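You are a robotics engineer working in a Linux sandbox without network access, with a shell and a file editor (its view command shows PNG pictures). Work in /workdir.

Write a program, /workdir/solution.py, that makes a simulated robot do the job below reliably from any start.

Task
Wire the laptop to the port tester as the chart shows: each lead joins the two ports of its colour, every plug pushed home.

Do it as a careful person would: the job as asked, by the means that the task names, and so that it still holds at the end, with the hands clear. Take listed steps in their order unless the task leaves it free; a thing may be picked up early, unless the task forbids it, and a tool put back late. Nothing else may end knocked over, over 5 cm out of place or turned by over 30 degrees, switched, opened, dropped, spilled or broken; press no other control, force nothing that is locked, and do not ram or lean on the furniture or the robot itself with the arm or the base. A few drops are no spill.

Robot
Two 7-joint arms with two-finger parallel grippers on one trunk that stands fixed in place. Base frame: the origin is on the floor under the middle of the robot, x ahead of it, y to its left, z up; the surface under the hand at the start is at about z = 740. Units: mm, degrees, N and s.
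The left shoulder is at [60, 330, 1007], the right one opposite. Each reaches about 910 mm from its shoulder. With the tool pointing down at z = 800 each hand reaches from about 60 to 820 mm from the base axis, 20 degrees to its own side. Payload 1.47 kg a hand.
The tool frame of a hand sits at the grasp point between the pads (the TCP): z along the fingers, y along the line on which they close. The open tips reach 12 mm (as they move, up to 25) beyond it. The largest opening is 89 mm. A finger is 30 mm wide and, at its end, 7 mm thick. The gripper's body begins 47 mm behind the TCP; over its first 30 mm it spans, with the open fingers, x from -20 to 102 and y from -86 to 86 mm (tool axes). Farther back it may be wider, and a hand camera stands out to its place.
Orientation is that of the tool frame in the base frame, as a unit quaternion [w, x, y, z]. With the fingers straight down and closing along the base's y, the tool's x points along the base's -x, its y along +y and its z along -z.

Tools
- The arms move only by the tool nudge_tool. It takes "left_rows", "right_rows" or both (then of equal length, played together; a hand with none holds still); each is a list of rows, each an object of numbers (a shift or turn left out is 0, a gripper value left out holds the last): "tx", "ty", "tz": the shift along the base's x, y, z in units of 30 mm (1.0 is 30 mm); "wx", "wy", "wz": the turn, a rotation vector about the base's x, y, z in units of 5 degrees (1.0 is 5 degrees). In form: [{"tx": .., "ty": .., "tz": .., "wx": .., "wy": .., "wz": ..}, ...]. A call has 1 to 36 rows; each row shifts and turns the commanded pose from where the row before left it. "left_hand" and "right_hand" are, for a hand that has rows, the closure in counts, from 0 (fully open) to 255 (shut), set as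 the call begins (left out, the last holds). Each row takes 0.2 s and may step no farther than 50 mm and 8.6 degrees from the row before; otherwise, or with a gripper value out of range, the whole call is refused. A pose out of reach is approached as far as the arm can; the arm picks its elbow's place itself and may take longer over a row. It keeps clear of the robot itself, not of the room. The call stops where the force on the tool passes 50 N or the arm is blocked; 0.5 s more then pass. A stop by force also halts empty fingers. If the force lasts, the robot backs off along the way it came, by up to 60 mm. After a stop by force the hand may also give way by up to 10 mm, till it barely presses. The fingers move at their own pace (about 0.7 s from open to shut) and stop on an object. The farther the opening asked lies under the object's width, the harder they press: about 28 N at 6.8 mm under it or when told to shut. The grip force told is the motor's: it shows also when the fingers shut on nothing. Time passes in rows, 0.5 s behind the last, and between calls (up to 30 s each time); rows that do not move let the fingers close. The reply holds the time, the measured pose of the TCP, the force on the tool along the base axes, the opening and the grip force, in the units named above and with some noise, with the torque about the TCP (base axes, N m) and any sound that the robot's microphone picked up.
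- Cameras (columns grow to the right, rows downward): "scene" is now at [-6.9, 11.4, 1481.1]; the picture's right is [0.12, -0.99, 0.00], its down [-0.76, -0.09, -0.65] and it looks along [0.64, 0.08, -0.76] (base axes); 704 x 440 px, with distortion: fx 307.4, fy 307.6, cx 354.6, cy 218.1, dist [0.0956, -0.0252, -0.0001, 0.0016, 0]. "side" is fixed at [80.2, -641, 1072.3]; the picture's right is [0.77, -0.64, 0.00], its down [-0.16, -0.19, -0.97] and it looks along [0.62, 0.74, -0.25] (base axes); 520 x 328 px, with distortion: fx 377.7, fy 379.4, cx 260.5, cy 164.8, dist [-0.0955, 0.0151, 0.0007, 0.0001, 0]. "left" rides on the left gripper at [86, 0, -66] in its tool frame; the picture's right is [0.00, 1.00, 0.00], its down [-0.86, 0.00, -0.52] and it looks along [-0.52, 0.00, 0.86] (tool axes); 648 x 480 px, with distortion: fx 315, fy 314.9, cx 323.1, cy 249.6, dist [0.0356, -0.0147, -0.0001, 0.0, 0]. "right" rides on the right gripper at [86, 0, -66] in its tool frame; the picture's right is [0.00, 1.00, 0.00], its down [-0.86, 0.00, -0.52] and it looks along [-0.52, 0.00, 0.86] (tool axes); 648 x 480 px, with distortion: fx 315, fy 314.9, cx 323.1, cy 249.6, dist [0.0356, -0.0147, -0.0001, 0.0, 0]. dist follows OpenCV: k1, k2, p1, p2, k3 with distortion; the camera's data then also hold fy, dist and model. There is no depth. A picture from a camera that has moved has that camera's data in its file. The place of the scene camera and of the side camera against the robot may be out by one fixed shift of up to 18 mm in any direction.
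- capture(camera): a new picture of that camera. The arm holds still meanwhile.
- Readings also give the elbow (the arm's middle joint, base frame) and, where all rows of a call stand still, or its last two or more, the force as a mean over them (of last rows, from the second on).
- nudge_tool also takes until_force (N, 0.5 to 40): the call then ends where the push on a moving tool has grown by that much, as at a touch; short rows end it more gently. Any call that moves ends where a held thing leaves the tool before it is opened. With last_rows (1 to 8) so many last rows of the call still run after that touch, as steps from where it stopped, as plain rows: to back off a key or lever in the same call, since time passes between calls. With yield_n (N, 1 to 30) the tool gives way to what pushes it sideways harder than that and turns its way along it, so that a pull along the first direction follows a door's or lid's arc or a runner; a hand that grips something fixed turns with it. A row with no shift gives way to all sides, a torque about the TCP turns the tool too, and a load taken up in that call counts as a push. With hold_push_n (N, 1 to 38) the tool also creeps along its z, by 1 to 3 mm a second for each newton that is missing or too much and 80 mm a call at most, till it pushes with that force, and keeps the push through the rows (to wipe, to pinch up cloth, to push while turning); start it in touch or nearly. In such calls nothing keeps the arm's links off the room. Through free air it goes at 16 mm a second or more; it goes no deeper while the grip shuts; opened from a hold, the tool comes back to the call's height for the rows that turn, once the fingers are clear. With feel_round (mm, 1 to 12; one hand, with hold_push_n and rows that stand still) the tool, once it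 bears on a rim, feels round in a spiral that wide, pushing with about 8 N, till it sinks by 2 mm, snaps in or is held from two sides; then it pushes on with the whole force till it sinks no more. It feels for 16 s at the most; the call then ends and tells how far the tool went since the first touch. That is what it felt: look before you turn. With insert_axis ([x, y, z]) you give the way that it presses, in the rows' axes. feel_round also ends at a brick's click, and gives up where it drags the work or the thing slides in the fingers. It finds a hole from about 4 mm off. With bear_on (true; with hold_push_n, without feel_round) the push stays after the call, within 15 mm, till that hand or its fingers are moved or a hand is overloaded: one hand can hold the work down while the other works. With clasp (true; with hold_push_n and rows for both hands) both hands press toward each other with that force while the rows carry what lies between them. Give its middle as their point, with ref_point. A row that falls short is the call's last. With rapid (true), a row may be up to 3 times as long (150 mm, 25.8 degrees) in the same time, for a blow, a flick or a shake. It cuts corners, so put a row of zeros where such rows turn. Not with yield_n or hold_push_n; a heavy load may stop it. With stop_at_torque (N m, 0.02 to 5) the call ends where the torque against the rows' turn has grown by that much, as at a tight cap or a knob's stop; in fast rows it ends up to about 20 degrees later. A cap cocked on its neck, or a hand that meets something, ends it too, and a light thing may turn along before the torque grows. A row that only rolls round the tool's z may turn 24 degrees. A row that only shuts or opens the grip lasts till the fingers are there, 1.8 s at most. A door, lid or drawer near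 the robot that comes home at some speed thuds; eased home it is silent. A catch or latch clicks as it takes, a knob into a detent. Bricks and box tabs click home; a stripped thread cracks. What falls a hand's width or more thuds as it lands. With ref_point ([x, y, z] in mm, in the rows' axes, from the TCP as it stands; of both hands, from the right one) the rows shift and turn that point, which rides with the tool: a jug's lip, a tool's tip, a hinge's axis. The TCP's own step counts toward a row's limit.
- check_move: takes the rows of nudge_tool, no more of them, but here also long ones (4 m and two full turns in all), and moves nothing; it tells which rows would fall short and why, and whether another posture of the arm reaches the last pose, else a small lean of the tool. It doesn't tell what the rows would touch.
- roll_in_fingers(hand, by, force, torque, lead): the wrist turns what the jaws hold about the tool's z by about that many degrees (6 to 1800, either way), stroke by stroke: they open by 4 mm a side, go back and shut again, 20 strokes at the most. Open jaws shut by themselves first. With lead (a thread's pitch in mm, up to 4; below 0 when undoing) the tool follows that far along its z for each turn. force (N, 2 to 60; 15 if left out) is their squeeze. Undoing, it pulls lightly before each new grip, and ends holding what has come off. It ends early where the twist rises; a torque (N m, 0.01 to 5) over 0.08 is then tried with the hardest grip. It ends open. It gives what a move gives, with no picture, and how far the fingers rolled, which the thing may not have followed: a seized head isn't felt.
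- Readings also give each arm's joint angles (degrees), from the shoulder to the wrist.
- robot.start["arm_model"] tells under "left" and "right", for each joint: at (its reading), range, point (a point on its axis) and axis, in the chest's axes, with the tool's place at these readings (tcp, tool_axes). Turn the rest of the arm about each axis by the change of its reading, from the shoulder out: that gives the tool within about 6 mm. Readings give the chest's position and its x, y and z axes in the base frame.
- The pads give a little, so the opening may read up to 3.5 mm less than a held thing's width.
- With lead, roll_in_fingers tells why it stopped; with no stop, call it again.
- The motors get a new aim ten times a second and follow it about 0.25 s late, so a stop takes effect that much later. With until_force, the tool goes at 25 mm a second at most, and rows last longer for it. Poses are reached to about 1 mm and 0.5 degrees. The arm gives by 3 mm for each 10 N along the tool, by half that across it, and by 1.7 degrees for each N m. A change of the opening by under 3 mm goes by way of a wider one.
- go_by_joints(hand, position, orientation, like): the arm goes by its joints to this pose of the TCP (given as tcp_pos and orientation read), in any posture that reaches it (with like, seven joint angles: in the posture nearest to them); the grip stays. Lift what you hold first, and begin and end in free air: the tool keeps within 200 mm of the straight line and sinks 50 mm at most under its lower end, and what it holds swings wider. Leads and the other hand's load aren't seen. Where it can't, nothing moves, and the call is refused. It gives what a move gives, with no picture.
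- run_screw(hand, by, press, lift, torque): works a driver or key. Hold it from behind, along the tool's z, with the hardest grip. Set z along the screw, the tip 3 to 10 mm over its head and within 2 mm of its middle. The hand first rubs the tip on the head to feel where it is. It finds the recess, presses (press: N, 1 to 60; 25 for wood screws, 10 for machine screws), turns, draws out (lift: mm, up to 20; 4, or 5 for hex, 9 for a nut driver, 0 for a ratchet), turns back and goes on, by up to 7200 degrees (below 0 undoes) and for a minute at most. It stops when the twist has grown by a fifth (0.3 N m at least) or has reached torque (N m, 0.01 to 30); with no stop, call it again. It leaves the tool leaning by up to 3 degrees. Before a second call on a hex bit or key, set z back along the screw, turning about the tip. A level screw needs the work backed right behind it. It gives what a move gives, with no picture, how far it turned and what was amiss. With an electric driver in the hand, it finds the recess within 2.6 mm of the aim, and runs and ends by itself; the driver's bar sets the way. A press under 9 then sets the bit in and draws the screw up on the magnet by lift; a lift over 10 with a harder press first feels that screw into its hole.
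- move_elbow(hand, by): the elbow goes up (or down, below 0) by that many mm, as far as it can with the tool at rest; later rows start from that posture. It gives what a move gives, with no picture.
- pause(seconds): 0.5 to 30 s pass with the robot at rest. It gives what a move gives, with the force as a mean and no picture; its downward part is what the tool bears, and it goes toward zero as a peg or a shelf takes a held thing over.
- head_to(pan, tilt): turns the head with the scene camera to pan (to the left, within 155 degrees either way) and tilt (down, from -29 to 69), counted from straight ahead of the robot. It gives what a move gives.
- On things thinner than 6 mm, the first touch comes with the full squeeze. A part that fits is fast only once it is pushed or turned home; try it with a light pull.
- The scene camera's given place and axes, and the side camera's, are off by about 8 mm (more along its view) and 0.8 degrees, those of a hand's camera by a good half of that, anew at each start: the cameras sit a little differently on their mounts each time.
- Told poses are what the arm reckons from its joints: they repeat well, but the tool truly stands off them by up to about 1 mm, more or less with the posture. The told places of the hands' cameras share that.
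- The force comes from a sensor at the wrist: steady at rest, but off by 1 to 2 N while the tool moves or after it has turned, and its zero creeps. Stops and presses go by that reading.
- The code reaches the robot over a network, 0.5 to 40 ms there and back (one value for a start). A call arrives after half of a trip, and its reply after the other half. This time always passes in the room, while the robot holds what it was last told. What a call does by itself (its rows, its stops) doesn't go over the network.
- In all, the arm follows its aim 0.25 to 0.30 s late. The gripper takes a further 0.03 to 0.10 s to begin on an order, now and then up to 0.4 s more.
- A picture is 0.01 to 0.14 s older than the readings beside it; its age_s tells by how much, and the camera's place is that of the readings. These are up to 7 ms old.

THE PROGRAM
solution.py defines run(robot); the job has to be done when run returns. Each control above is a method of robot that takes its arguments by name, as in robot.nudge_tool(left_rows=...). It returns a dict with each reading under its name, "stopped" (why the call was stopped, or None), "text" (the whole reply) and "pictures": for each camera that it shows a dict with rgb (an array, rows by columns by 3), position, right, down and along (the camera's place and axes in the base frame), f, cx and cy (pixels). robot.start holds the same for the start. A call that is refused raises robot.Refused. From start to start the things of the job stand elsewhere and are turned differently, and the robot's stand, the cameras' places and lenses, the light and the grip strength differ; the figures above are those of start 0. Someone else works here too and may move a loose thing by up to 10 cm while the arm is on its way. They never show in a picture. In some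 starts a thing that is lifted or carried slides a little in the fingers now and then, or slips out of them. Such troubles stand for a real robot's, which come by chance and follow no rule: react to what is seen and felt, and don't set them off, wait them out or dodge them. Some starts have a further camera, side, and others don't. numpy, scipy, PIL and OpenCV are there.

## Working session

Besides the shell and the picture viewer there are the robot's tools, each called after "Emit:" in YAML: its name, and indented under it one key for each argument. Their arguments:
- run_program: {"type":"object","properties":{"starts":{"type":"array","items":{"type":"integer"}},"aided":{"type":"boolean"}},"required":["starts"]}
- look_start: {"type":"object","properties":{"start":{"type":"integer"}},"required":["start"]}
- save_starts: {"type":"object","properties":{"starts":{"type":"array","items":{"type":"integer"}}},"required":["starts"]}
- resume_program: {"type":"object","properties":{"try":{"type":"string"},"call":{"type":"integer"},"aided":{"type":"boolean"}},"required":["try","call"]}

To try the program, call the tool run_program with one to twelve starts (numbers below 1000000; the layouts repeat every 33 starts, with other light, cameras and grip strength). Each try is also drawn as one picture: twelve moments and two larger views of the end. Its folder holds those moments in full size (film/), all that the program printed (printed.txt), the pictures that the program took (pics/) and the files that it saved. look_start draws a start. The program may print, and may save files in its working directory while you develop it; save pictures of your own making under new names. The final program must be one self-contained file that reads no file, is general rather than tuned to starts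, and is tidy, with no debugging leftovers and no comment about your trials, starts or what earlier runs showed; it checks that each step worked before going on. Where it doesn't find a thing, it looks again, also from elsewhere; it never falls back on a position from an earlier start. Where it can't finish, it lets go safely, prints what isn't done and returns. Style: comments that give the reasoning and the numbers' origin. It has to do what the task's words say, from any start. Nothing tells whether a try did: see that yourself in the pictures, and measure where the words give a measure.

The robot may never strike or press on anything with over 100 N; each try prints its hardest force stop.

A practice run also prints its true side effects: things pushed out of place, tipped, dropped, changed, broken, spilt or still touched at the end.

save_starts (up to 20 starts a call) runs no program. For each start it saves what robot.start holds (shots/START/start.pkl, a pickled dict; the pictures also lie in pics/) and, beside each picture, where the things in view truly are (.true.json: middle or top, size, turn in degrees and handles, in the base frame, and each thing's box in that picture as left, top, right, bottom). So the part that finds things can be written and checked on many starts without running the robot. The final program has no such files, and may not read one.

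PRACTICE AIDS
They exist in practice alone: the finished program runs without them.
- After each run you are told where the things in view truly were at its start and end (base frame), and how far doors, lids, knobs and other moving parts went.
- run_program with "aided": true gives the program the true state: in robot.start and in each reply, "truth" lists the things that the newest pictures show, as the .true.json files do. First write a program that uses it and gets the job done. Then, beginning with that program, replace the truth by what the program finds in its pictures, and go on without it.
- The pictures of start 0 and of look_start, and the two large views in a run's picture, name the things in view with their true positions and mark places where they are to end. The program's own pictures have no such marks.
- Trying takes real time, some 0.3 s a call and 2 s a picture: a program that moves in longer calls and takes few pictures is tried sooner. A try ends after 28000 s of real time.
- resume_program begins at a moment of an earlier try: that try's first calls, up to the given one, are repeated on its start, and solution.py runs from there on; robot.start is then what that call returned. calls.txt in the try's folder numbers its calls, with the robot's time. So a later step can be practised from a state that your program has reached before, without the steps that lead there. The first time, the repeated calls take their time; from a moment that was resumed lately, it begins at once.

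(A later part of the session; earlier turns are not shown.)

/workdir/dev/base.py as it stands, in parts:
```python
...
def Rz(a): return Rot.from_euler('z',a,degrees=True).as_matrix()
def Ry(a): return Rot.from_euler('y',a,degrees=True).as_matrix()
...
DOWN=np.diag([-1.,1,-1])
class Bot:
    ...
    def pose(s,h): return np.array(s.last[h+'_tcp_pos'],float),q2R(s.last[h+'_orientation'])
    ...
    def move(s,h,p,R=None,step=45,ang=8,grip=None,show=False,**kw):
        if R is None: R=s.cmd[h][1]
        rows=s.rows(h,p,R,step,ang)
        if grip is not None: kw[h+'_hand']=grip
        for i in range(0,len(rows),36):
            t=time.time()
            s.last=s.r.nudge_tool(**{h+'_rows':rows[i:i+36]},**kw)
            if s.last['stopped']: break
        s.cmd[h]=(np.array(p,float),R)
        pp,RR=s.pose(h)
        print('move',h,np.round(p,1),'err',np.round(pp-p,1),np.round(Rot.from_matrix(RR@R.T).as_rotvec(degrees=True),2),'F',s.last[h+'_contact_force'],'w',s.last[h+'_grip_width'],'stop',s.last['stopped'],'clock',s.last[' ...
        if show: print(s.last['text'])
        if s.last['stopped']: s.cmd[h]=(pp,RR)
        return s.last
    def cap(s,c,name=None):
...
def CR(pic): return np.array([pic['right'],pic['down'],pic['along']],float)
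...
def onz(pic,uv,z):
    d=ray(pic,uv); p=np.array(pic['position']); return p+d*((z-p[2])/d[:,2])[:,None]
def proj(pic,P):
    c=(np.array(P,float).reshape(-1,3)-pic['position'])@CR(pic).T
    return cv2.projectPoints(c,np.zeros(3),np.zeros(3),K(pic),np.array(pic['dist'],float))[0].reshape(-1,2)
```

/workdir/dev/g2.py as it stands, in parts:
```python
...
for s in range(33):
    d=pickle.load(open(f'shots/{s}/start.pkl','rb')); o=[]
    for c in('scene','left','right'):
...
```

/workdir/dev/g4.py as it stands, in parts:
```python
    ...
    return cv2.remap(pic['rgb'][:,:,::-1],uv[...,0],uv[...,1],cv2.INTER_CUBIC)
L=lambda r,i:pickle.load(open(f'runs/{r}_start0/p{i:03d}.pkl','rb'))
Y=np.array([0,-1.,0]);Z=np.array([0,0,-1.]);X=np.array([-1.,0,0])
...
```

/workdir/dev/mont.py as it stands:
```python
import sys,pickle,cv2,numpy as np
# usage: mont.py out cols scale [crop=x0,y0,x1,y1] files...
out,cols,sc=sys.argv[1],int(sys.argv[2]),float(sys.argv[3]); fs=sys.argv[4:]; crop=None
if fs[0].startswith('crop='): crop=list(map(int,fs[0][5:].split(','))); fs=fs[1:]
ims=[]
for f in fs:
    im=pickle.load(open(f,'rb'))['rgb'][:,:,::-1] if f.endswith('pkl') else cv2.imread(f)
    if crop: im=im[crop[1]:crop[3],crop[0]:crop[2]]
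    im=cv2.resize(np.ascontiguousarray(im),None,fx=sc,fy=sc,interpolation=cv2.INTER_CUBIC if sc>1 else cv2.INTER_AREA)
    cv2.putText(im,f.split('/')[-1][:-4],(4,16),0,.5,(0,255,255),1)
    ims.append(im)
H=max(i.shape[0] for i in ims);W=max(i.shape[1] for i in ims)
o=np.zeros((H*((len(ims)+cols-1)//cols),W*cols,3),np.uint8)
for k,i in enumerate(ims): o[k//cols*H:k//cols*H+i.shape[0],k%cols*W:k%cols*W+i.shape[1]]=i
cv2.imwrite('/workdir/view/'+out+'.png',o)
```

View /workdir/view/a.png

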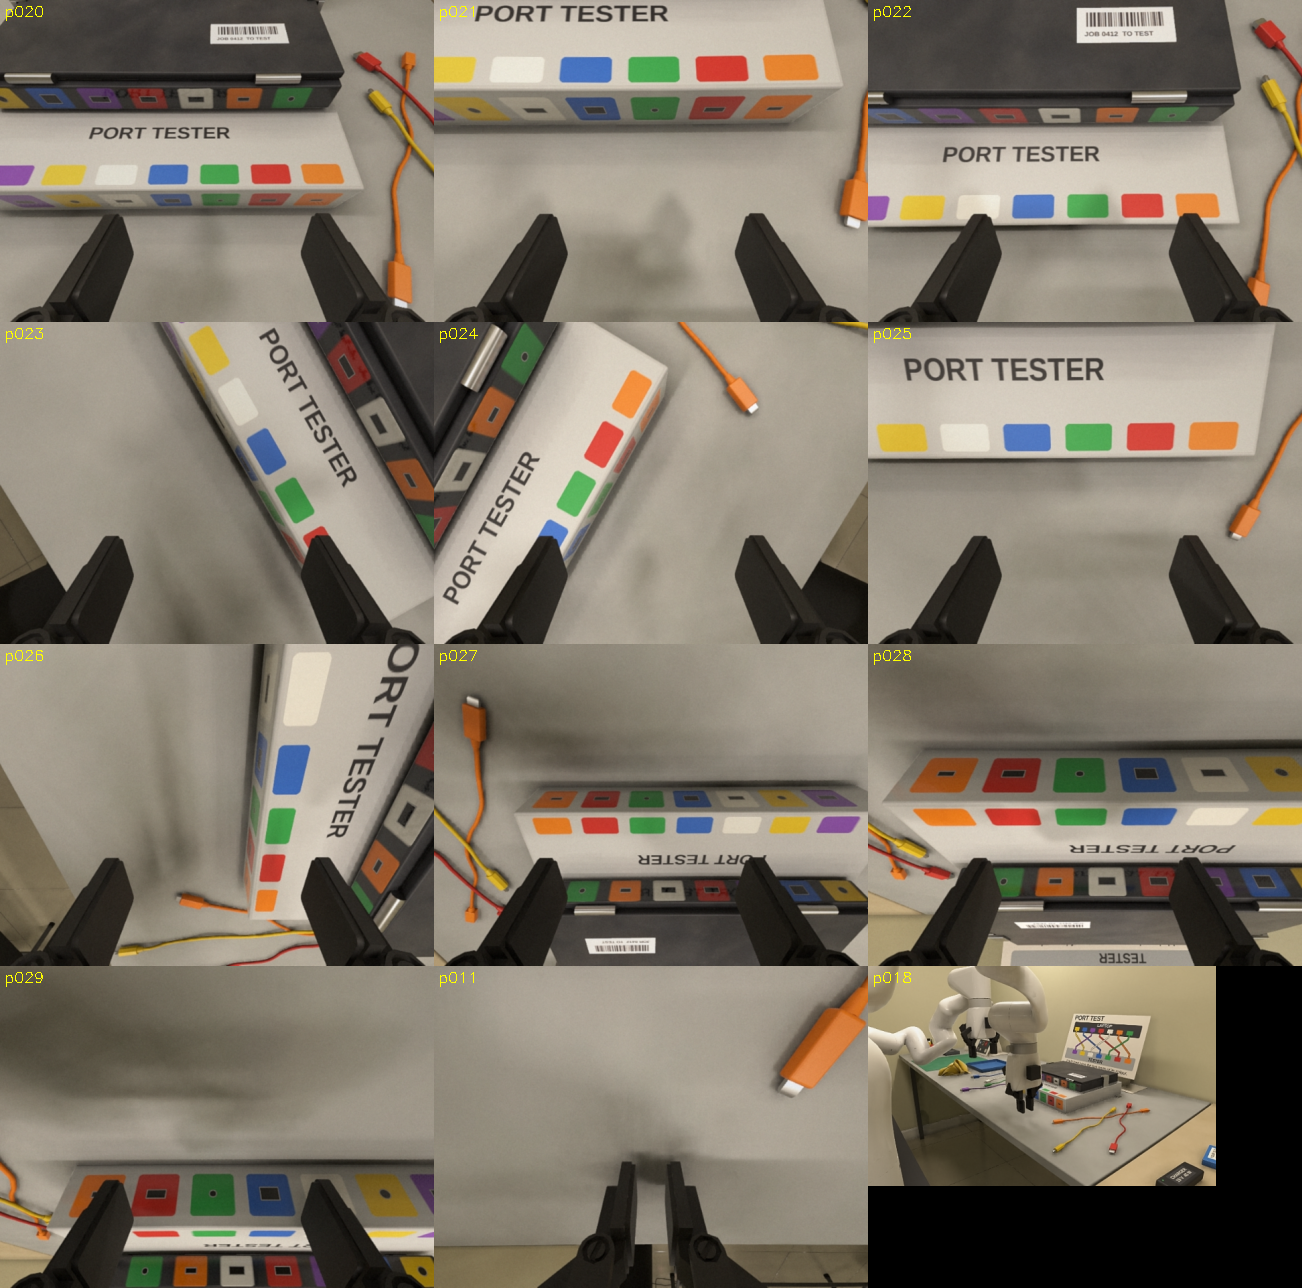

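View /workdir/view/b.png

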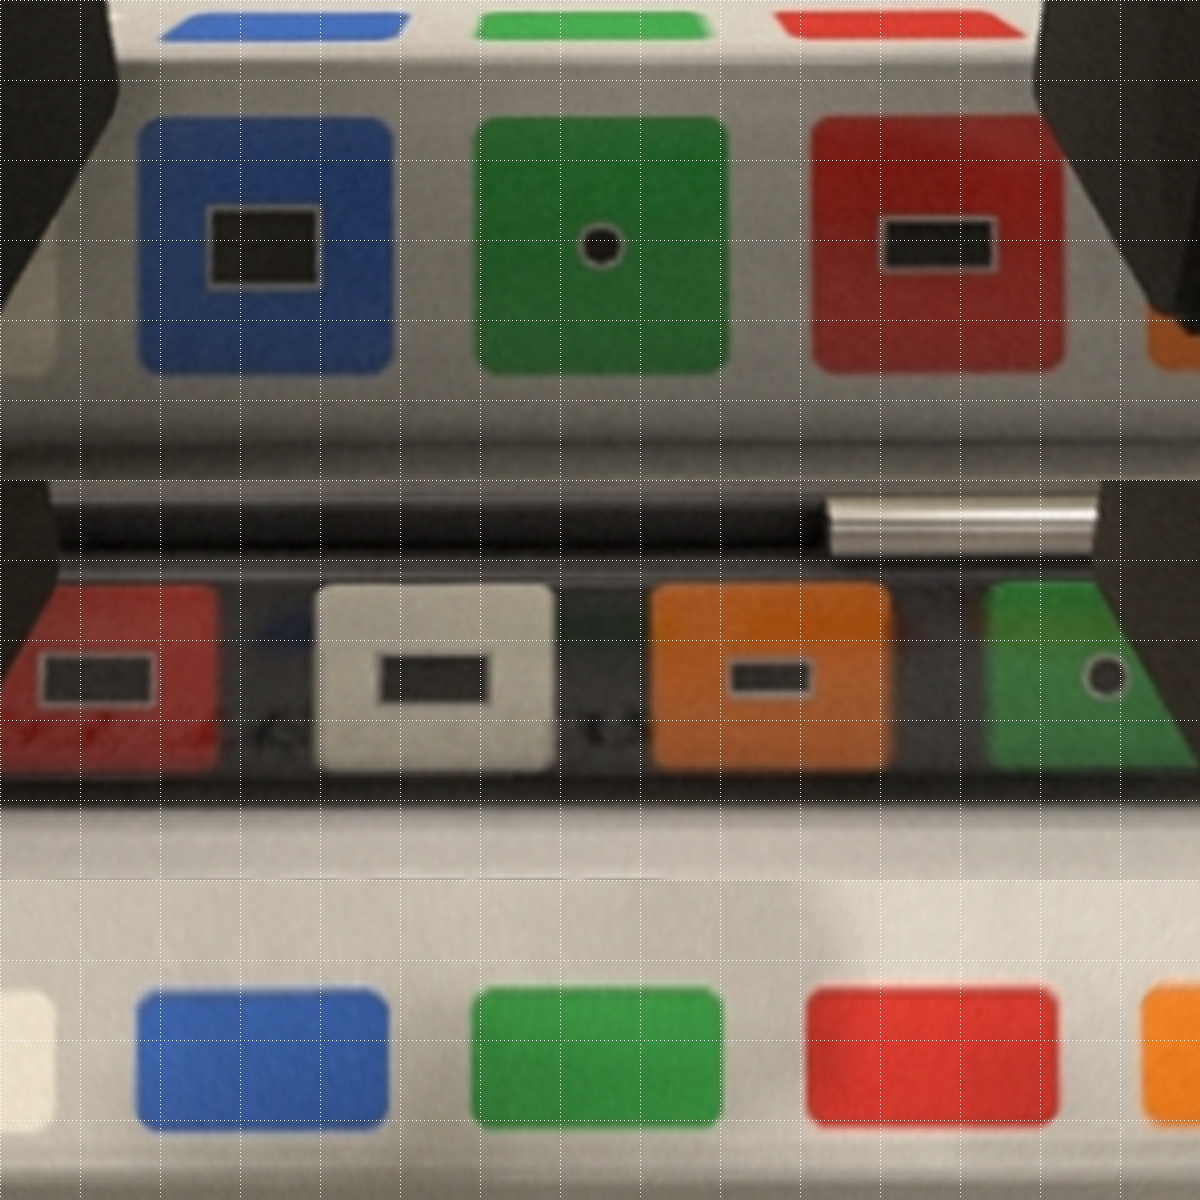

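```bash
cd /workdir; cat > dev/g5.py <<'E'
import sys; sys.path.insert(0,'dev')
from base import *
from scipy.optimize import least_squares
from scipy.ndimage import gaussian_filter1d as g1
np.set_printoptions(suppress=True,precision=2,linewidth=150)
T=['purple','yellow','white','blue','green','red','orange']; LL=['yellow','blue','purple','red','white','orange','green']
SOCK=dict(purple=(15.1,5.7),yellow=(6.7,6.7),white=(13.2,5.7),red=(13.2,5.7),blue=(12.9,9.2),green=(4.7,4.7),orange=(9.5,3.7))
def rect(pic,o,a,b,w,h,s):
    u,v=np.meshgrid((np.arange(int(w*s))-(int(w*s)-1)/2)/s,(np.arange(int(h*s))-(int(h*s)-1)/2)/s)
    uv=proj(pic,np.array(o)+u[...,None]*a+v[...,None]*b).reshape(*u.shape,2).astype(np.float32)
    if uv.min()<1 or uv[...,0].max()>646 or uv[...,1].max()>478: return None
    return cv2.remap(pic['rgb'].astype(np.float32),uv[...,0],uv[...,1],cv2.INTER_CUBIC),u[0],v[:,0]
def edge(pr,t,at,m):
    g=np.linalg.norm(g1(pr,1.5,axis=0,order=1),axis=1); i=np.where(abs(t-at)<m)[0]; k=i[g[i].argmax()]
    if k<1 or k>len(g)-2: return np.nan
    return t[k]+(t[1]-t[0])*.5*(g[k-1]-g[k+1])/(g[k-1]-2*g[k]+g[k+1])
def meas(pic,o,a,b,w,h):
    r=rect(pic,o,a,b,w+8,h+8,4)
    if r is None: return
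    im,u,v=r
    pu=im[abs(v)<h*.35].mean(0);pv=im[:,abs(u)<w*.35].mean(1)
    e=[edge(pu,u,-w/2,3.5),edge(pu,u,w/2,3.5),edge(pv,v,-h/2,3.5),edge(pv,v,h/2,3.5)]
    if not(abs(e[1]-e[0]-w)<1 and abs(e[3]-e[2]-h)<1.5): return
    return proj(pic,o+a*(e[0]+e[1])/2+b*(e[2]+e[3])/2)[0],e[1]-e[0],e[3]-e[2]
L=lambda r,i:pickle.load(open(f'runs/{r}_start0/p{i:03d}.pkl','rb'))
P=[L('004',i) for i in range(8)]+[L('005',i) for i in range(20,30)]
for p in P[:3]+P[-3:]:
    t,R=p['pose']['right']; print(R.T@(p['position']-t),(CR(p)@R).round(4).tolist())
def cor(p,x):
    C=CR(p); C2=Rot.from_rotvec(x[3:6],degrees=True).as_matrix().T@C
    return {**p,'position':p['position']+x[:3]@C,'right':C2[0],'down':C2[1],'along':C2[2],'f':p['f']*(1+x[15]/100),'fy':p['fy']*(1+x[15]/100),'cx':p['cx']+x[16],'cy':p['cy']+x[17]}
def model(x):
    R=Rz(x[9]); o=x[6:9]; X,Y,Z=R.T
    return [(o+R@[0,126-42*i,0],Y,Z,32,32,-X) for i in range(7)]+[(o+R@[x[10],126-42*i,x[11]],Y,X,32,18,Z) for i in range(7)]+[(o+R@[x[12],x[13]+126-42*i,x[14]],Y,Z,30,24,-X) for i in range(7)]
x=np.r_[np.zeros(6),607.5,39,769,0,15,23,80,21,39,0,0,0]
for it in range(5):
    O=[]
    for i,p in enumerate(P):
        pc=cor(p,x)
        for j,m in enumerate(model(x)):
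            d=pc['position']-m[0]
            if d@m[5]/np.linalg.norm(d)<.35: continue
            r=meas(pc,*m[:5])
            if r: O.append((i,j,*r))
    def res(x):
        M=model(x); PC=[cor(p,x) for p in P]
        return np.r_[np.concatenate([proj(PC[i],M[j][0])[0]-uv for i,j,uv,_,_ in O]),x[15:]*(100 if it<4 else .01)]
    s=least_squares(res,x,loss='cauchy',f_scale=.5); x=s.x
    print(len(O),np.median(abs(s.fun)),x)
r=s.fun[:-3].reshape(-1,2)
for i in range(len(P)):
    k=[n for n,o in enumerate(O) if o[0]==i]
    if k: print(i,len(k),np.median(r[k],0),r[k].std(0))
for g in range(3): print(np.median([o[3:] for o in O if o[1]//7==g],0))
E
python3 dev/g5.py
```

```text
[ 85.8  -0.5 -66. ] [[0.0013, 1.0, -0.0003], [-0.8561, 0.001, -0.5168], [-0.5168, 0.0009, 0.8561]]
[ 85.8  -0.5 -66.1] [[0.0009, 1.0, 0.0001], [-0.856, 0.0009, -0.517], [-0.517, 0.0003, 0.856]]
[ 85.6  -0.3 -66.7] [[0.002, 1.0, -0.0001], [-0.8554, 0.0017, -0.518], [-0.518, 0.0012, 0.8554]]
[ 85.73  -0.23 -66.64] [[0.0024, 1.0, 0.0002], [-0.8546, 0.0022, -0.5192], [-0.5192, 0.0011, 0.8546]]
[ 85.66  -0.3  -66.15] [[-0.0, 1.0, -0.0013], [-0.8551, -0.0007, -0.5185], [-0.5185, 0.0012, 0.8551]]
[ 85.62  -0.59 -66.25] [[0.0022, 1.0, -0.0014], [-0.8552, 0.0012, -0.5182], [-0.5182, 0.0023, 0.8552]]
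117 0.36350262439793823 [ -0.01  -2.27   4.15  -0.94   0.13   0.3  610.75  38.97 766.39  -0.11  14.58  23.27  79.78  21.04  40.56  -0.    -0.    -0.  ]
154 0.3379699718880147 [  0.01  -1.7    4.26  -0.79   0.05   0.29 610.87  38.69 766.51  -0.04  14.23  23.52  80.23  20.91  40.13  -0.    -0.    -0.  ]
151 0.3542992771195941 [ -0.02  -1.82   4.26  -0.83   0.06   0.29 610.86  38.71 766.49  -0.05  14.28  23.47  80.31  20.88  40.09  -0.    -0.    -0.  ]
151 0.3510967454018896 [ -0.02  -1.83   4.26  -0.83   0.06   0.29 610.86  38.71 766.49  -0.05  14.28  23.46  80.31  20.88  40.09  -0.    -0.    -0.  ]
151 0.363963533463334 [ -0.25  -1.79   4.73  -0.79   0.03   0.28 610.83  38.69 766.57  -0.04  14.3   23.44  80.27  20.92  40.1   -0.33  -0.61  -0.23]
0 13 [0.3  0.62] [0.98 0.13]
1 2 [1.06 1.57] [0.02 0.05]
2 2 [ 0.09 -0.29] [0.02 0.12]
3 2 [-0.03  0.19] [0.01 0.12]
4 12 [ 0.24 -0.48] [0.98 0.13]
5 13 [-0.11  0.57] [1.14 0.13]
6 15 [ 0.05 -0.34] [1.14 0.14]
7 13 [-0.88 -0.09] [1.31 0.15]
8 11 [-0.16 -0.02] [1.24 0.11]
9 9 [-0.34  1.11] [1.63 0.13]
10 9 [ 0.18 -0.03] [1.01 0.37]
11 4 [-0.12 -0.15] [0.39 0.75]
12 5 [ 0.03 -1.15] [0.75 1.48]
13 5 [ 1.28 -1.02] [1.79 0.03]
14 5 [-0.07  0.51] [0.26 0.42]
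15 14 [ 0.01 -0.09] [1.14 0.14]
16 12 [0.02 0.04] [1.51 0.28]
17 5 [-0.02  0.3 ] [0.21 0.15]
[31.85 31.93]
[31.29 17.74]
[29.84 23.52]
```

```bash
cd /workdir; sed -i 's/\[x\[10\],126-42\*i,x\[11\]\]/[x[10],x[18]+(3-i)*(42+x[19]),x[11]]/; s/15,23,80,21,39,0,0,0\]/15,23,80,21,39,0,0,0,0,0]/; s/x\[15:\]\*/x[15:18]*/' dev/g5.py; python3 dev/g5.py | tail -26
```

```text
117 0.18864408793726284 [ -0.27  -1.36   4.32  -0.72   0.1    0.23 610.96  38.57 766.51  -0.02  13.68  24.25  79.63  20.95  40.38  -0.    -0.    -0.     0.15  -0.72]
136 0.19166812653901388 [ -0.15  -1.08   4.32  -0.65   0.06   0.23 610.99  38.56 766.61   0.01  13.52  24.42  79.86  21.01  40.08  -0.    -0.     0.     0.14  -0.77]
126 0.2016241087629851 [ -0.15  -1.13   4.34  -0.66   0.06   0.23 611.02  38.55 766.56   0.    13.52  24.47  79.86  21.02  40.12  -0.    -0.     0.     0.15  -0.77]
124 0.19500896951916502 [ -0.13  -1.1    4.34  -0.65   0.05   0.23 611.    38.56 766.6    0.01  13.54  24.44  79.87  21.01  40.08  -0.    -0.     0.     0.14  -0.78]
125 0.19145640331484515 [ -0.36  -0.96   4.65  -0.66   0.04   0.23 610.93  38.56 766.69   0.    13.55  24.42  79.89  21.03  40.1   -0.27  -0.53   0.31   0.16  -0.77]
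0 9 [0.32 1.01] [0.16 0.13]
1 3 [0.82 1.64] [0.3  0.06]
2 2 [-0.09 -0.36] [0.04 0.1 ]
3 2 [-0.14  0.04] [0.1  0.15]
4 10 [-0.04 -0.2 ] [0.15 0.11]
5 11 [-0.22  0.4 ] [0.08 0.11]
6 15 [ 0.01 -0.37] [0.18 0.16]
7 11 [-0.23 -0.  ] [0.2  0.15]
8 9 [ 0.01 -0.06] [0.2  0.09]
9 9 [0.16 0.22] [0.15 0.07]
10 7 [0.27 0.02] [0.12 0.08]
11 3 [-0.44 -0.4 ] [0.07 0.08]
12 3 [-0.28  0.28] [0.13 0.14]
13 4 [-0.21 -0.27] [0.16 0.04]
14 2 [ 0.   -0.08] [0.04 0.04]
15 11 [0.04 0.03] [0.13 0.16]
16 9 [0.26 0.04] [0.21 0.1 ]
17 5 [-0.11  0.4 ] [0.13 0.15]
[31.84 32.04]
[31.12 17.64]
[29.73 23.46]
```

```bash
cd /workdir; cat >> dev/base.py <<'E'
def A(head,th=0): return Rz(head)@Ry(-th)@DOWN
def hd(a): return np.array([np.cos(np.radians(a)),np.sin(np.radians(a)),0])
def fine(b,h,p,R=None,n=3):
    if R is None: R=b.cmd[h][1]
    b.move(h,p,R)
    for i in range(n):
        b.cmd[h]=b.pose(h)
        if np.linalg.norm(b.cmd[h][0]-p)<.25 and i: break
        b.move(h,p,R)
    b.cmd[h]=(np.array(p,float),R)
def tail(r): print('   >>',r['text'].split('head pan')[1].split('\n',1)[-1].replace('\n',' | '),'M',r['right_moment'],r['left_moment'],'G',r['right_grip_force'],r['left_grip_force'])
E
cat > dev/e3.py <<'E'
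def run(robot):
    b=Bot(robot); r=robot; h='right'
    b.move('left',[430,230,880],A(0))
    c=np.array([548,-346,766.3])-6.5*hd(206)
    b.move(h,[500,-250,950],A(-80))
    b.move(h,c+[0,0,40],A(206),grip=170); b.cap(h)
    fine(b,h,c)
    b.move(h,c,grip=255); tail(b.move(h,c)); b.cap(h)
    b.move(h,c+[0,0,40]); b.cap(h); b.cap('side')
    b.move(h,[520,-260,900],A(-120)); b.cap(h); b.cap('side')
    b.move(h,[520,-260,1100],A(-60)); b.cap(h); b.cap('side'); b.cap('scene')
    r.pause(seconds=2); b.cap('side')
    b.move(h,[500,-300,1080],A(0)); b.cap('side')
    b.move(h,[500,-270,1000],A(0)); b.cap('side')
    b.move(h,[540,-45,840],A(0),step=20); b.cap('side'); b.cap(h); b.cap('scene')
    port=np.array([611,38.56-84,766.5+21.3]); pre=port-[29+5,0,0]
    for dy,dz in((0,6),(0,2),(2,0),(0,1),(0,0)):
        o=np.array([0,dy,dz])
        fine(b,h,pre+o); b.cap(h)
        tail(b.move(h,pre+o+[12,0,0],step=.7,until_force=3)); b.cap(h)
        if dy or dz: b.move(h,pre+o)
    for i in range(8):
        tail(b.move(h,b.cmd[h][0]+[2,0,0],step=1))
        if abs(b.last[h+'_contact_force'][0])>22: break
    b.cap(h); b.cap('side'); b.cap('left')
    for i in range(4):
        tail(b.move(h,b.cmd[h][0]-[1.5,0,0],step=1))
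    b.cap(h)
    tail(b.move(h,b.cmd[h][0]+[12,0,0],step=1,until_force=25))
    b.move(h,b.cmd[h][0],grip=185);b.move(h,b.cmd[h][0]+[0,0,50]); b.cap(h)
    b.move(h,b.cmd[h][0]+[70,0,0],grip=0); b.cap(h); b.cap('side')
E
cat dev/base.py dev/e3.py > solution.py; cat > dev/last.sh <<'E'
cd /workdir/runs; cd $(ls -d * | tail -1); pwd
E
```

```text
(no output)
```

Emit:
run_program:
  starts: [0]
  aided: true

```text
start 0: the program ran to its end; ended at 77 s after 90 calls; force stops 0; side effects: none; picture: runs/006_start0/film.png
truly, at the start (base frame, mm): yellow lead middle [595.0, -233.0, 744.0]; yellow plug middle [744.0, -203.0, 747.0], turned -78.0 degrees; yellow plug middle [446.0, -263.0, 746.0], turned -79.0 degrees; blue lead middle [729.0, 453.0, 744.0]; blue plug middle [879.0, 422.0, 746.0], turned -101.0 degrees; blue plug middle [578.0, 482.0, 746.0], turned -101.0 degrees; purple lead middle [605.0, 289.0, 743.0]; purple plug middle [752.0, 256.0, 745.0], turned -102.0 degrees; purple plug middle [456.0, 320.0, 745.0], turned -102.0 degrees; red lead middle [685.0, -280.0, 744.0]; red plug middle [821.0, -215.0, 746.0], turned -64.0 degrees; red plug middle [548.0, -346.0, 745.0], turned -64.0 degrees; white lead middle [729.0, 427.0, 743.0]; white plug middle [869.0, 485.0, 745.0], turned -68.0 degrees; white plug middle [588.0, 373.0, 745.0], turned -68.0 degrees; orange lead middle [685.0, -211.0, 742.0]
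truly, at the end (base frame, mm): yellow lead middle [595.0, -232.0, 744.0]; yellow plug middle [743.0, -200.0, 747.0], turned -77.0 degrees; yellow plug middle [446.0, -261.0, 746.0], turned -80.0 degrees; blue lead middle [729.0, 453.0, 744.0]; blue plug middle [879.0, 422.0, 746.0], turned -101.0 degrees; blue plug middle [578.0, 482.0, 746.0], turned -101.0 degrees; purple lead middle [605.0, 289.0, 743.0]; purple plug middle [752.0, 256.0, 745.0], turned -102.0 degrees; purple plug middle [456.0, 320.0, 745.0], turned -102.0 degrees; red lead middle [483.0, -118.0, 748.0]; red plug middle [416.0, -250.0, 745.0], turned 165.0 degrees; red plug middle [596.0, -45.0, 766.0], turned 90.0 degrees; white lead middle [729.0, 427.0, 743.0]; white plug middle [869.0, 485.0, 745.0], turned -68.0 degrees; white plug middle [588.0, 373.0, 745.0], turned -68.0 degrees; orange lead middle [685.0, -211.0, 743.0]
4.7 788. ] err [-5.3 -0.5  0. ] [-0.12  0.57  0.  ] F [-10.4, -1.7, 4.2] w 16.1 stop None clock 64.1 real 1.8 [25.4, 38.4, 3.1, 92.9, -1.5, 49.7, -151.7] []
   >> , tilt: [6.9, 49.6] M [-0.05, 0.1, -0.06] [-0.01, -0.05, 0.0] G 27.4 0.0
move right [598.4 -44.7 788. ] err [-7.1 -0.5  0.1] [-0.23  0.92  0.  ] F [-16.2, -3.7, 6.7] w 16.1 stop None clock 65.1 real 1.3 [25.4, 38.7, 3.1, 92.4, -1.5, 50.3, -151.7] []
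   >> , tilt: [6.9, 49.6] M [-0.07, 0.18, -0.12] [-0.02, -0.03, 0.0] G 27.8 0.0
cap p025 real 0.8 clock None
cap p026 real 0.5 clock None
cap p027 real 0.8 clock None
move right [596.9 -44.7 788. ] err [-5.7 -0.5  0. ] [-0.12  0.57  0.  ] F [-12.3, -2.6, 6.1] w 16.1 stop None clock 66.2 real 1.3 [25.4, 38.5, 3.1, 92.9, -1.5, 49.7, -151.6] []
   >> , tilt: [6.9, 49.6] M [-0.05, 0.12, -0.09] [-0.01, -0.02, -0.01] G 28.0 0.0
move right [595.4 -44.7 788. ] err [-4.2 -0.5  0. ] [-0.    0.46  0.  ] F [-9.1, -1.2, 3.8] w 16.1 stop None clock 67.2 real 0.9 [25.4, 38.4, 3.2, 93.0, -1.5, 49.6, -151.7] []
   >> , tilt: [6.9, 49.6] M [-0.05, 0.11, -0.06] [-0.04, -0.01, 0.0] G 28.3 0.0
move right [593.9 -44.7 788. ] err [-2.8 -0.5 -0.1] [-0.    0.34  0.  ] F [-5.1, -0.8, 1.9] w 16.1 stop None clock 68.2 real 1.0 [25.4, 38.2, 3.1, 93.4, -1.6, 49.2, -151.5] []
   >> , tilt: [6.9, 49.6] M [-0.02, 0.04, -0.04] [-0.02, -0.02, 0.0] G 28.1 0.1
move right [592.4 -44.7 788. ] err [-1.3 -0.5 -0.1] [-0.    0.23  0.  ] F [-3.2, -0.3, 1.1] w 16.1 stop None clock 69.1 real 1.2 [25.4, 38.1, 3.1, 93.6, -1.6, 49.0, -151.5] []
   >> , tilt: [6.9, 49.6] M [0.01, 0.04, -0.04] [0.0, 0.01, 0.0] G 27.7 0.0
cap p028 real 0.8 clock None
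move right [604.4 -44.7 788. ] err [-12.4   0.   -0.6] [-0.69  1.26  0.01] F [-24.9, -5.4, 10.0] w 16.1 stop None clock 72.2 real 4.2 [25.3, 39.3, 3.3, 91.4, -1.8, 51.3, -151.6] []
   >> , tilt: [6.9, 49.6] M [-0.13, 0.28, -0.17] [-0.02, 0.0, 0.0] G 27.8 0.0
move right [604.4 -44.7 788. ] err [-12.4  -0.1  -0.5] [-0.69  1.26  0.01] F [-0.2, 0.1, -0.1] w 24.0 stop None clock 74.0 real 1.8 [25.3, 39.1, 3.3, 91.6, -1.9, 51.1, -151.5] []
move right [604.4 -44.7 838. ] err [-1.7 -0.4 -1.7] [0. 0. 0.] F [0.0, -0.2, -0.2] w 24.0 stop None clock 75.7 real 1.4 [24.4, 35.6, 3.9, 89.1, -2.0, 55.8, -151.8] []
cap p029 real 0.7 clock None
move right [674.4 -44.7 838. ] err [-1.   0.  -2.1] [-0.    0.11  0.  ] F [0.2, -0.1, -0.1] w 88.9 stop None clock 76.8 real 0.8 [22.4, 50.4, 4.0, 64.0, -2.6, 66.3, -154.5] []
cap p030 real 0.8 clock None
cap p031 real 0.5 clock None
```

```bash
. /workdir/dev/last.sh; sed 's/real.*//; s/stop stopped in.*clock/STOP/' printed.txt | cut -c1-200 | head -75
```

```text
/workdir/runs/006_start0
move left [430 230 880] err [-0.4  0.5  0.3] [0.11 0.11 0.  ] F [0.0, -0.1, 0.1] w 88.9 stop None clock 1.6 
move right [ 500 -250  950] err [-0.2  0.4  0.4] [0.22 0.26 0.14] F [0.2, -2.6, -0.8] w 88.9 stop None clock 4.4 
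move right [ 553.8 -343.2  806.3] err [0.3 0.6 0.4] [-0.03  0.11 -0.12] F [-0.1, -4.3, -1.1] w 29.7 stop None clock 7.0 
cap p000 
move right [ 553.8 -343.2  766.3] err [0.3 0.5 1. ] [0.   0.   0.13] F [-0.1, -3.7, -1.3] w 29.7 stop None clock 7.8 
move right [ 553.8 -343.2  766.3] err [-0.1  0.3 -1.1] [0.   0.   0.13] F [-0.1, -4.0, -1.2] w 29.7 stop None clock 8.6 
move right [ 553.8 -343.2  766.3] err [-0.1  0.1 -0.1] [ 0.    0.   -0.46] F [-0.1, -4.0, -1.4] w 29.7 stop None clock 9.3 
move right [ 553.8 -343.2  766.3] err [-0.1  0.1 -0.2] [ 0.    0.   -0.46] F [-0.2, -4.1, -1.4] w 16.1 stop None clock 10.3 
move right [ 553.8 -343.2  766.3] err [-0.1  0.1 -0.1] [ 0.    0.   -0.35] F [-0.2, -3.9, -1.4] w 16.1 stop None clock 11.1 
   >> , tilt: [6.9, 49.6] M [0.57, -0.03, -0.02] [-0.01, -0.01, -0.01] G 28.1 0.0
cap p001 
move right [ 553.8 -343.2  806.3] err [-0.1 -0.2  0.2] [ 0.    0.   -0.35] F [0.0, -3.8, -1.3] w 16.1 stop None clock 11.9 
cap p002 
cap p003 
move right [ 520 -260  900] err [-0.7  0.   0.2] [-0.17  0.3   0.  ] F [-0.2, -3.5, -1.5] w 16.1 stop None clock 13.6 
cap p004 
cap p005 
move right [ 520 -260 1100] err [-0.5 -0.1 -0.3] [ 0.1  -0.06 -0.  ] F [-0.1, -1.9, -1.2] w 16.1 stop None clock 15.8 
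cap p006 
cap p007 
cap p008 
cap p009 
move right [ 500 -300 1080] err [-0.5 -0.1 -0.1] [-0.23 -0.23 -0.34] F [0.1, 0.1, -0.2] w 16.1 stop None clock 20.7 
cap p010 
move right [ 500 -270 1000] err [-0.9 -0.1  0.6] [-0.23 -0.11  0.  ] F [0.0, -0.1, 0.2] w 16.1 stop None clock 21.8 
cap p011 
move right [540 -45 840] err [0.5 0.5 0.6] [-0.11  0.   -0.11] F [0.0, -0.1, -0.1] w 16.1 stop None clock 25.2 
cap p012 
cap p013 
cap p014 
move right [577.  -45.4 793.8] err [ 0.1 -0.4  0.1] [-0.11  0.   -0.11] F [-0.1, -0.3, -0.1] w 16.1 stop None clock 26.4 
move right [577.  -45.4 793.8] err [-0.2  0.9  0.1] [-0.11  0.   -0.11] F [0.0, -0.2, -0.2] w 16.1 stop None clock 27.2 
move right [577.  -45.4 793.8] err [-0.2 -0.5  0. ] [-0.11  0.   -0.23] F [-0.1, 0.0, -0.1] w 16.1 stop None clock 28.0 
move right [577.  -45.4 793.8] err [0.1 0.2 0.1] [0.46 0.11 0.34] F [-0.2, 0.1, -0.1] w 16.1 stop None clock 28.8 
cap p015 
move right [589.  -45.4 793.8] err [-7.1 -0.4 -0.3] [0.46 0.11 0.34] F [-0.7, 0.0, -0.4] w 16.1 STOP 31.5 
   >> stopped in row 11 (right hand): the force on the tool changed by as much as was asked; the commanded pose now lies on the row's line, as far along as the tool got M [-0.01, 0.03, 0.01] [-0.01, -
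cap p016 
move right [577.  -45.4 793.8] err [0.6 0.4 0.5] [ 0.   -0.11 -0.  ] F [0.4, 0.1, -0.1] w 16.1 stop None clock 32.3 
move right [577.  -45.4 789.8] err [0.  0.7 0.6] [-0.11 -0.    0.  ] F [0.1, -0.2, -0.1] w 16.1 stop None clock 33.1 
move right [577.  -45.4 789.8] err [ 0.2 -0.6 -0.4] [-0.11 -0.    0.  ] F [0.0, -0.2, -0.2] w 16.1 stop None clock 33.9 
move right [577.  -45.4 789.8] err [0.1 0.8 0.6] [0. 0. 0.] F [-0.1, -0.1, -0.2] w 16.1 stop None clock 34.6 
move right [577.  -45.4 789.8] err [ 0.1 -0.4 -0.8] [0. 0. 0.] F [0.0, -0.2, -0.1] w 16.1 stop None clock 35.4 
cap p017 
move right [589.  -45.4 789.8] err [-6.4 -1.  -1.9] [-0.    0.11  0.  ] F [0.3, 0.1, -2.8] w 16.1 STOP 38.4 
   >> stopped in row 12 (right hand): the force on the tool changed by as much as was asked; the commanded pose now lies on the row's line, as far along as the tool got M [0.0, 0.07, 0.01] [-0.05, 0.0
cap p018 
move right [577.  -45.4 789.8] err [-0.2  0.5  1.9] [ 0.   -0.23 -0.  ] F [-0.1, 0.3, -0.1] w 16.1 stop None clock 39.3 
move right [577.  -43.4 787.8] err [0.1 1.  1.9] [ 0.   -0.23 -0.  ] F [0.0, -0.3, -0.1] w 16.1 stop None clock 40.0 
move right [577.  -43.4 787.8] err [ 0.  -0.4 -0.7] [ 0.   -0.11 -0.  ] F [0.0, 0.0, -0.2] w 16.1 stop None clock 40.8 
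move right [577.  -43.4 787.8] err [ 0.1 -0.3  0.8] [ 0.   -0.23 -0.  ] F [-0.1, -0.1, -0.3] w 16.1 stop None clock 41.6 
move right [577.  -43.4 787.8] err [-0.1  0.7 -0.7] [-0.12  0.34  0.  ] F [0.1, -0.1, -0.2] w 16.1 stop None clock 42.4 
cap p019 
move right [589.  -43.4 787.8] err [-6.9  0.3 -0.7] [-0.12  0.34  0.12] F [-0.8, 0.2, -0.2] w 16.1 STOP 45.3 
   >> stopped in row 12 (right hand): the force on the tool changed by as much as was asked; the commanded pose now lies on the row's line, as far along as the tool got M [-0.01, -0.01, 0.01] [0.02, 0
cap p020 
move right [577.  -43.4 787.8] err [-0.1  0.4  0.3] [ 0.   -0.11 -0.  ] F [0.1, 0.0, -0.2] w 16.1 stop None clock 46.1 
move right [577.  -45.4 788.8] err [ 0.2 -0.3  0.2] [ 0.11 -0.11 -0.12] F [0.0, 0.0, -0.1] w 16.1 stop None clock 46.9 
move right [577.  -45.4 788.8] err [ 0.2 -0.1  0. ] [ 0.11  0.   -0.12] F [0.0, 0.0, 0.0] w 16.1 stop None clock 47.6 
cap p021 
move right [589.  -45.4 788.8] err [-5.   0.4 -0.8] [-0.    0.23 -0.11] F [-0.3, 0.0, -1.1] w 16.1 STOP 50.8 
   >> stopped in row 13 (right hand): the force on the tool changed by as much as was asked; the commanded pose now lies on the row's line, as far along as the tool got M [0.0, 0.02, 0.01] [-0.02, -0.
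cap p022 
move right [577.  -45.4 788.8] err [-0.6  0.3  1.5] [ 0.   -0.11  0.11] F [-0.1, 0.1, -0.1] w 16.1 stop None clock 51.6 
move right [577.  -45.4 787.8] err [-0.9 -0.4  1.1] [0.12 0.   0.11] F [0.0, -0.1, 0.0] w 16.1 stop None clock 52.4 
move right [577.  -45.4 787.8] err [0.3 0.1 0. ] [0.12 0.   0.11] F [0.1, 0.0, 0.1] w 16.1 stop None clock 53.1 
move right [577.  -45.4 787.8] err [0.3 0.  0. ] [-0.    0.   -0.34] F [0.1, 0.0, 0.1] w 16.1 stop None clock 53.9 
move right [577.  -45.4 787.8] err [-0.7 -0.1 -0.1] [0.12 0.   0.11] F [-0.1, 0.0, 0.0] w 16.1 stop None clock 54.7 
cap p023 
move right [589.  -45.4 787.8] err [-6.6  0.7  0.2] [ 0.   -0.11  0.11] F [0.1, 0.0, 0.0] w 16.1 STOP 57.2 
   >> stopped in row 10 (right hand): the force on the tool changed by as much as was asked; the commanded pose now lies on the row's line, as far along as the tool got M [0.01, -0.01, 0.01] [-0.01, -
cap p024 
move right [584.4 -44.7 788. ] err [-0.8 -0.4  0.2] [-0.    0.23  0.  ] F [-2.5, 0.1, 0.5] w 16.1 stop None clock 58.2 
   >> , tilt: [6.9, 49.6] M [0.01, 0.01, 0.0] [-0.01, -0.02, 0.0] G 28.1 0.0
move right [586.4 -44.7 788. ] err [-1.8 -0.4  0.2] [-0.    0.23  0.  ] F [-4.0, -0.4, 1.0] w 16.1 stop None clock 59.2 
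```

```bash
. /workdir/dev/last.sh; sed 's/real.*//; s/stop stopped in.*clock/STOP/' printed.txt | cut -c1-140 | sed -n 76,86p; python3 /workdir/dev/mont.py a 3 0.8 p003.pkl p005.pkl p007.pkl p009.pkl p010.pkl p011.pkl p012.pkl p026.pkl p031.pkl;  python3 /workdir/dev/mont.py b 5 2 crop=260,280,390,480 p000.pkl p001.pkl p002.pkl p006.pkl p013.pkl p015.pkl p016.pkl p023.pkl p024.pkl p025.pkl
```

```text
/workdir/runs/006_start0
   >> , tilt: [6.9, 49.6] M [0.0, 0.05, 0.0] [0.01, -0.05, 0.0] G 27.7 0.0
move right [588.4 -44.7 788. ] err [-2.7 -0.7  0.1] [-0.    0.23  0.  ] F [-6.3, -0.8, 3.4] w 16.1 stop None clock 60.2 
   >> , tilt: [6.9, 49.6] M [0.0, 0.05, -0.02] [0.01, 0.0, 0.0] G 27.8 0.1
move right [590.4 -44.7 788. ] err [-4.  -0.5  0.1] [-0.12  0.46  0.  ] F [-8.9, -2.4, 5.3] w 16.1 stop None clock 61.2 
   >> , tilt: [6.9, 49.6] M [-0.03, 0.06, -0.06] [0.0, -0.02, 0.0] G 28.5 0.0
move right [592.4 -44.7 788. ] err [-5.1 -0.5  0.1] [-0.12  0.57  0.  ] F [-11.0, -2.0, 5.7] w 16.1 stop None clock 62.1 
   >> , tilt: [6.9, 49.6] M [-0.07, 0.08, -0.05] [0.0, -0.03, 0.0] G 27.7 0.2
move right [594.4 -44.7 788. ] err [-4.  -0.4  0. ] [-0.    0.46  0.  ] F [-8.2, -1.4, 4.3] w 16.1 stop None clock 63.1 
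   >> heard: snap M [-0.04, 0.07, -0.04] [0.02, -0.06, 0.0] G 28.0 0.0
move right [596.4 -44.7 788. ] err [-5.3 -0.5  0. ] [-0.12  0.57  0.  ] F [-10.4, -1.7, 4.2] w 16.1 stop None clock 64.1 
   >> , tilt: [6.9, 49.6] M [-0.05, 0.1, -0.06] [-0.01, -0.05, 0.0] G 27.4 0.0
```

View /workdir/view/a.png

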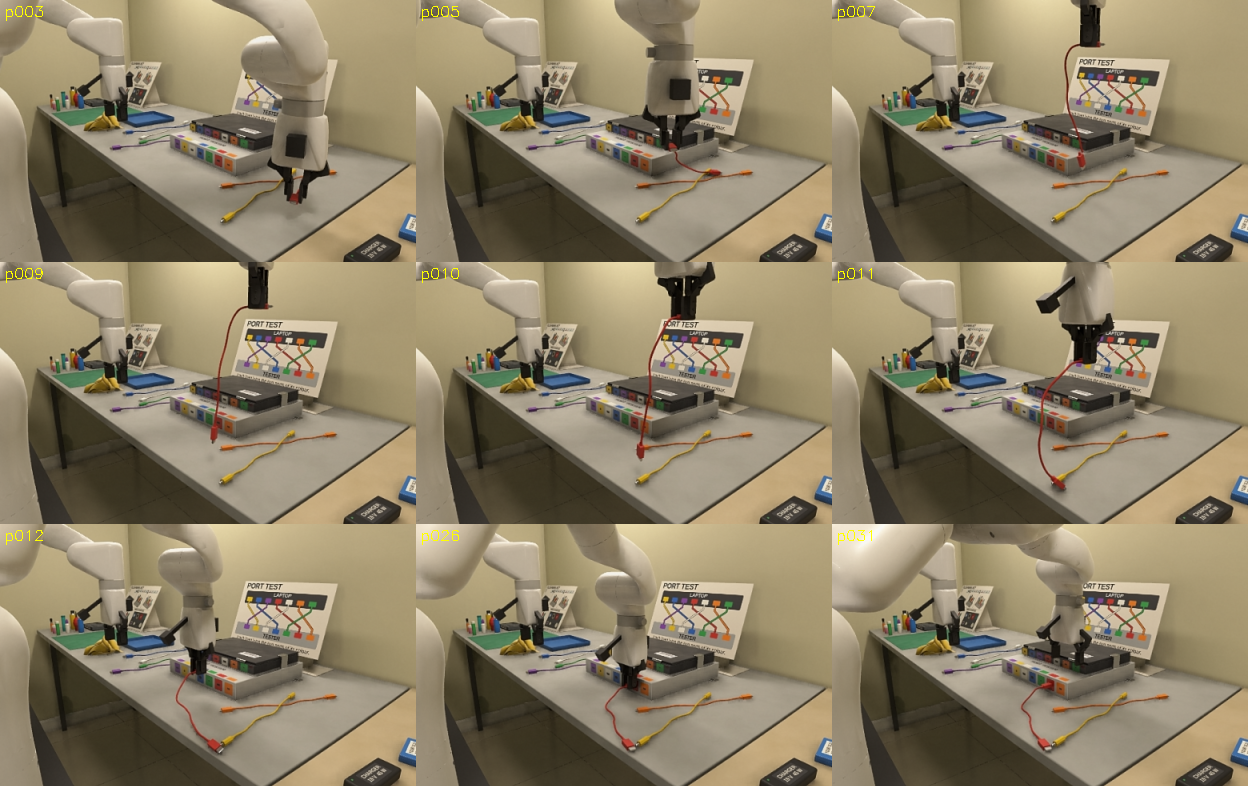

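View /workdir/view/b.png

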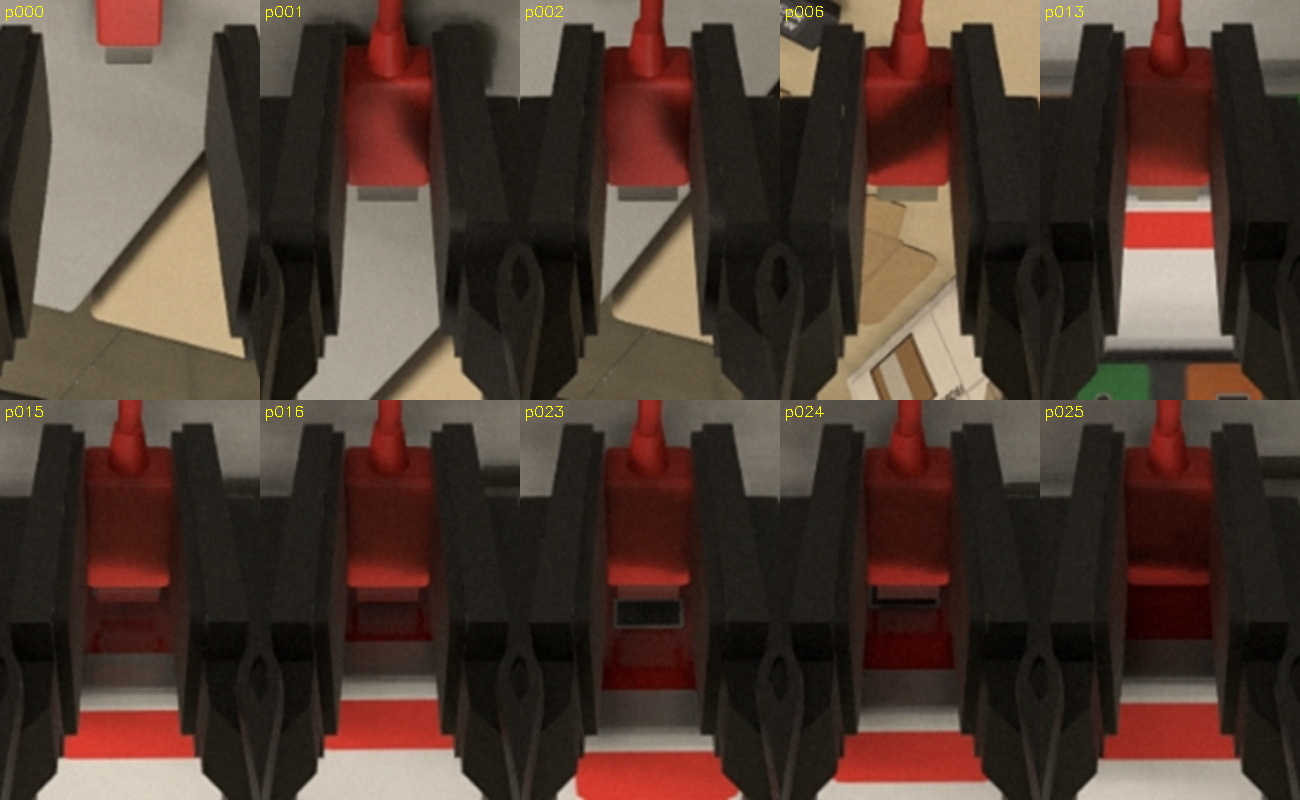

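```bash
cd /workdir; cat > dev/g6.py <<'E'
import sys; sys.path.insert(0,'dev')
from base import *
def rect(pic,o,a,b,w,h,s=8):
    u,v=np.meshgrid((np.arange(int(w*s))+.5)/s-w/2,(np.arange(int(h*s))+.5)/s-h/2)
    uv=proj(pic,np.array(o)+u[...,None]*a+v[...,None]*b).reshape(*u.shape,2).astype(np.float32)
    return cv2.remap(pic['rgb'][:,:,::-1],uv[...,0],uv[...,1],cv2.INTER_CUBIC)
YC=[35,-112,-108,-110,-115,33,-10,38,95,-10,-10,-120,85,-121,-14,-10,-117,-16,-20,-8,-57,-110,-207,80,-18,-122,-118,-12,-10,-15,-112,-9,-108]
ims=[]
for s in range(33):
    d=pickle.load(open(f'shots/{s}/start.pkl','rb')); P=d['pictures']
    a=rect(P['left'],(690,YC[s]+350,745),-hd(90),-hd(0),440,560,.36); b=rect(P['right'],(690,YC[s]-300,745),-hd(90),-hd(0),340,560,.36)
    im=np.hstack([a,b]); cv2.putText(im,str(s),(4,195),0,.5,(0,0,255),1); ims.append(im)
ims+=[im*0]*2
cv2.imwrite('view/a.png',np.vstack([np.hstack(ims[i:i+5]) for i in range(0,35,5)]))
E
python3 dev/g6.py
```

```text
(no output)
```

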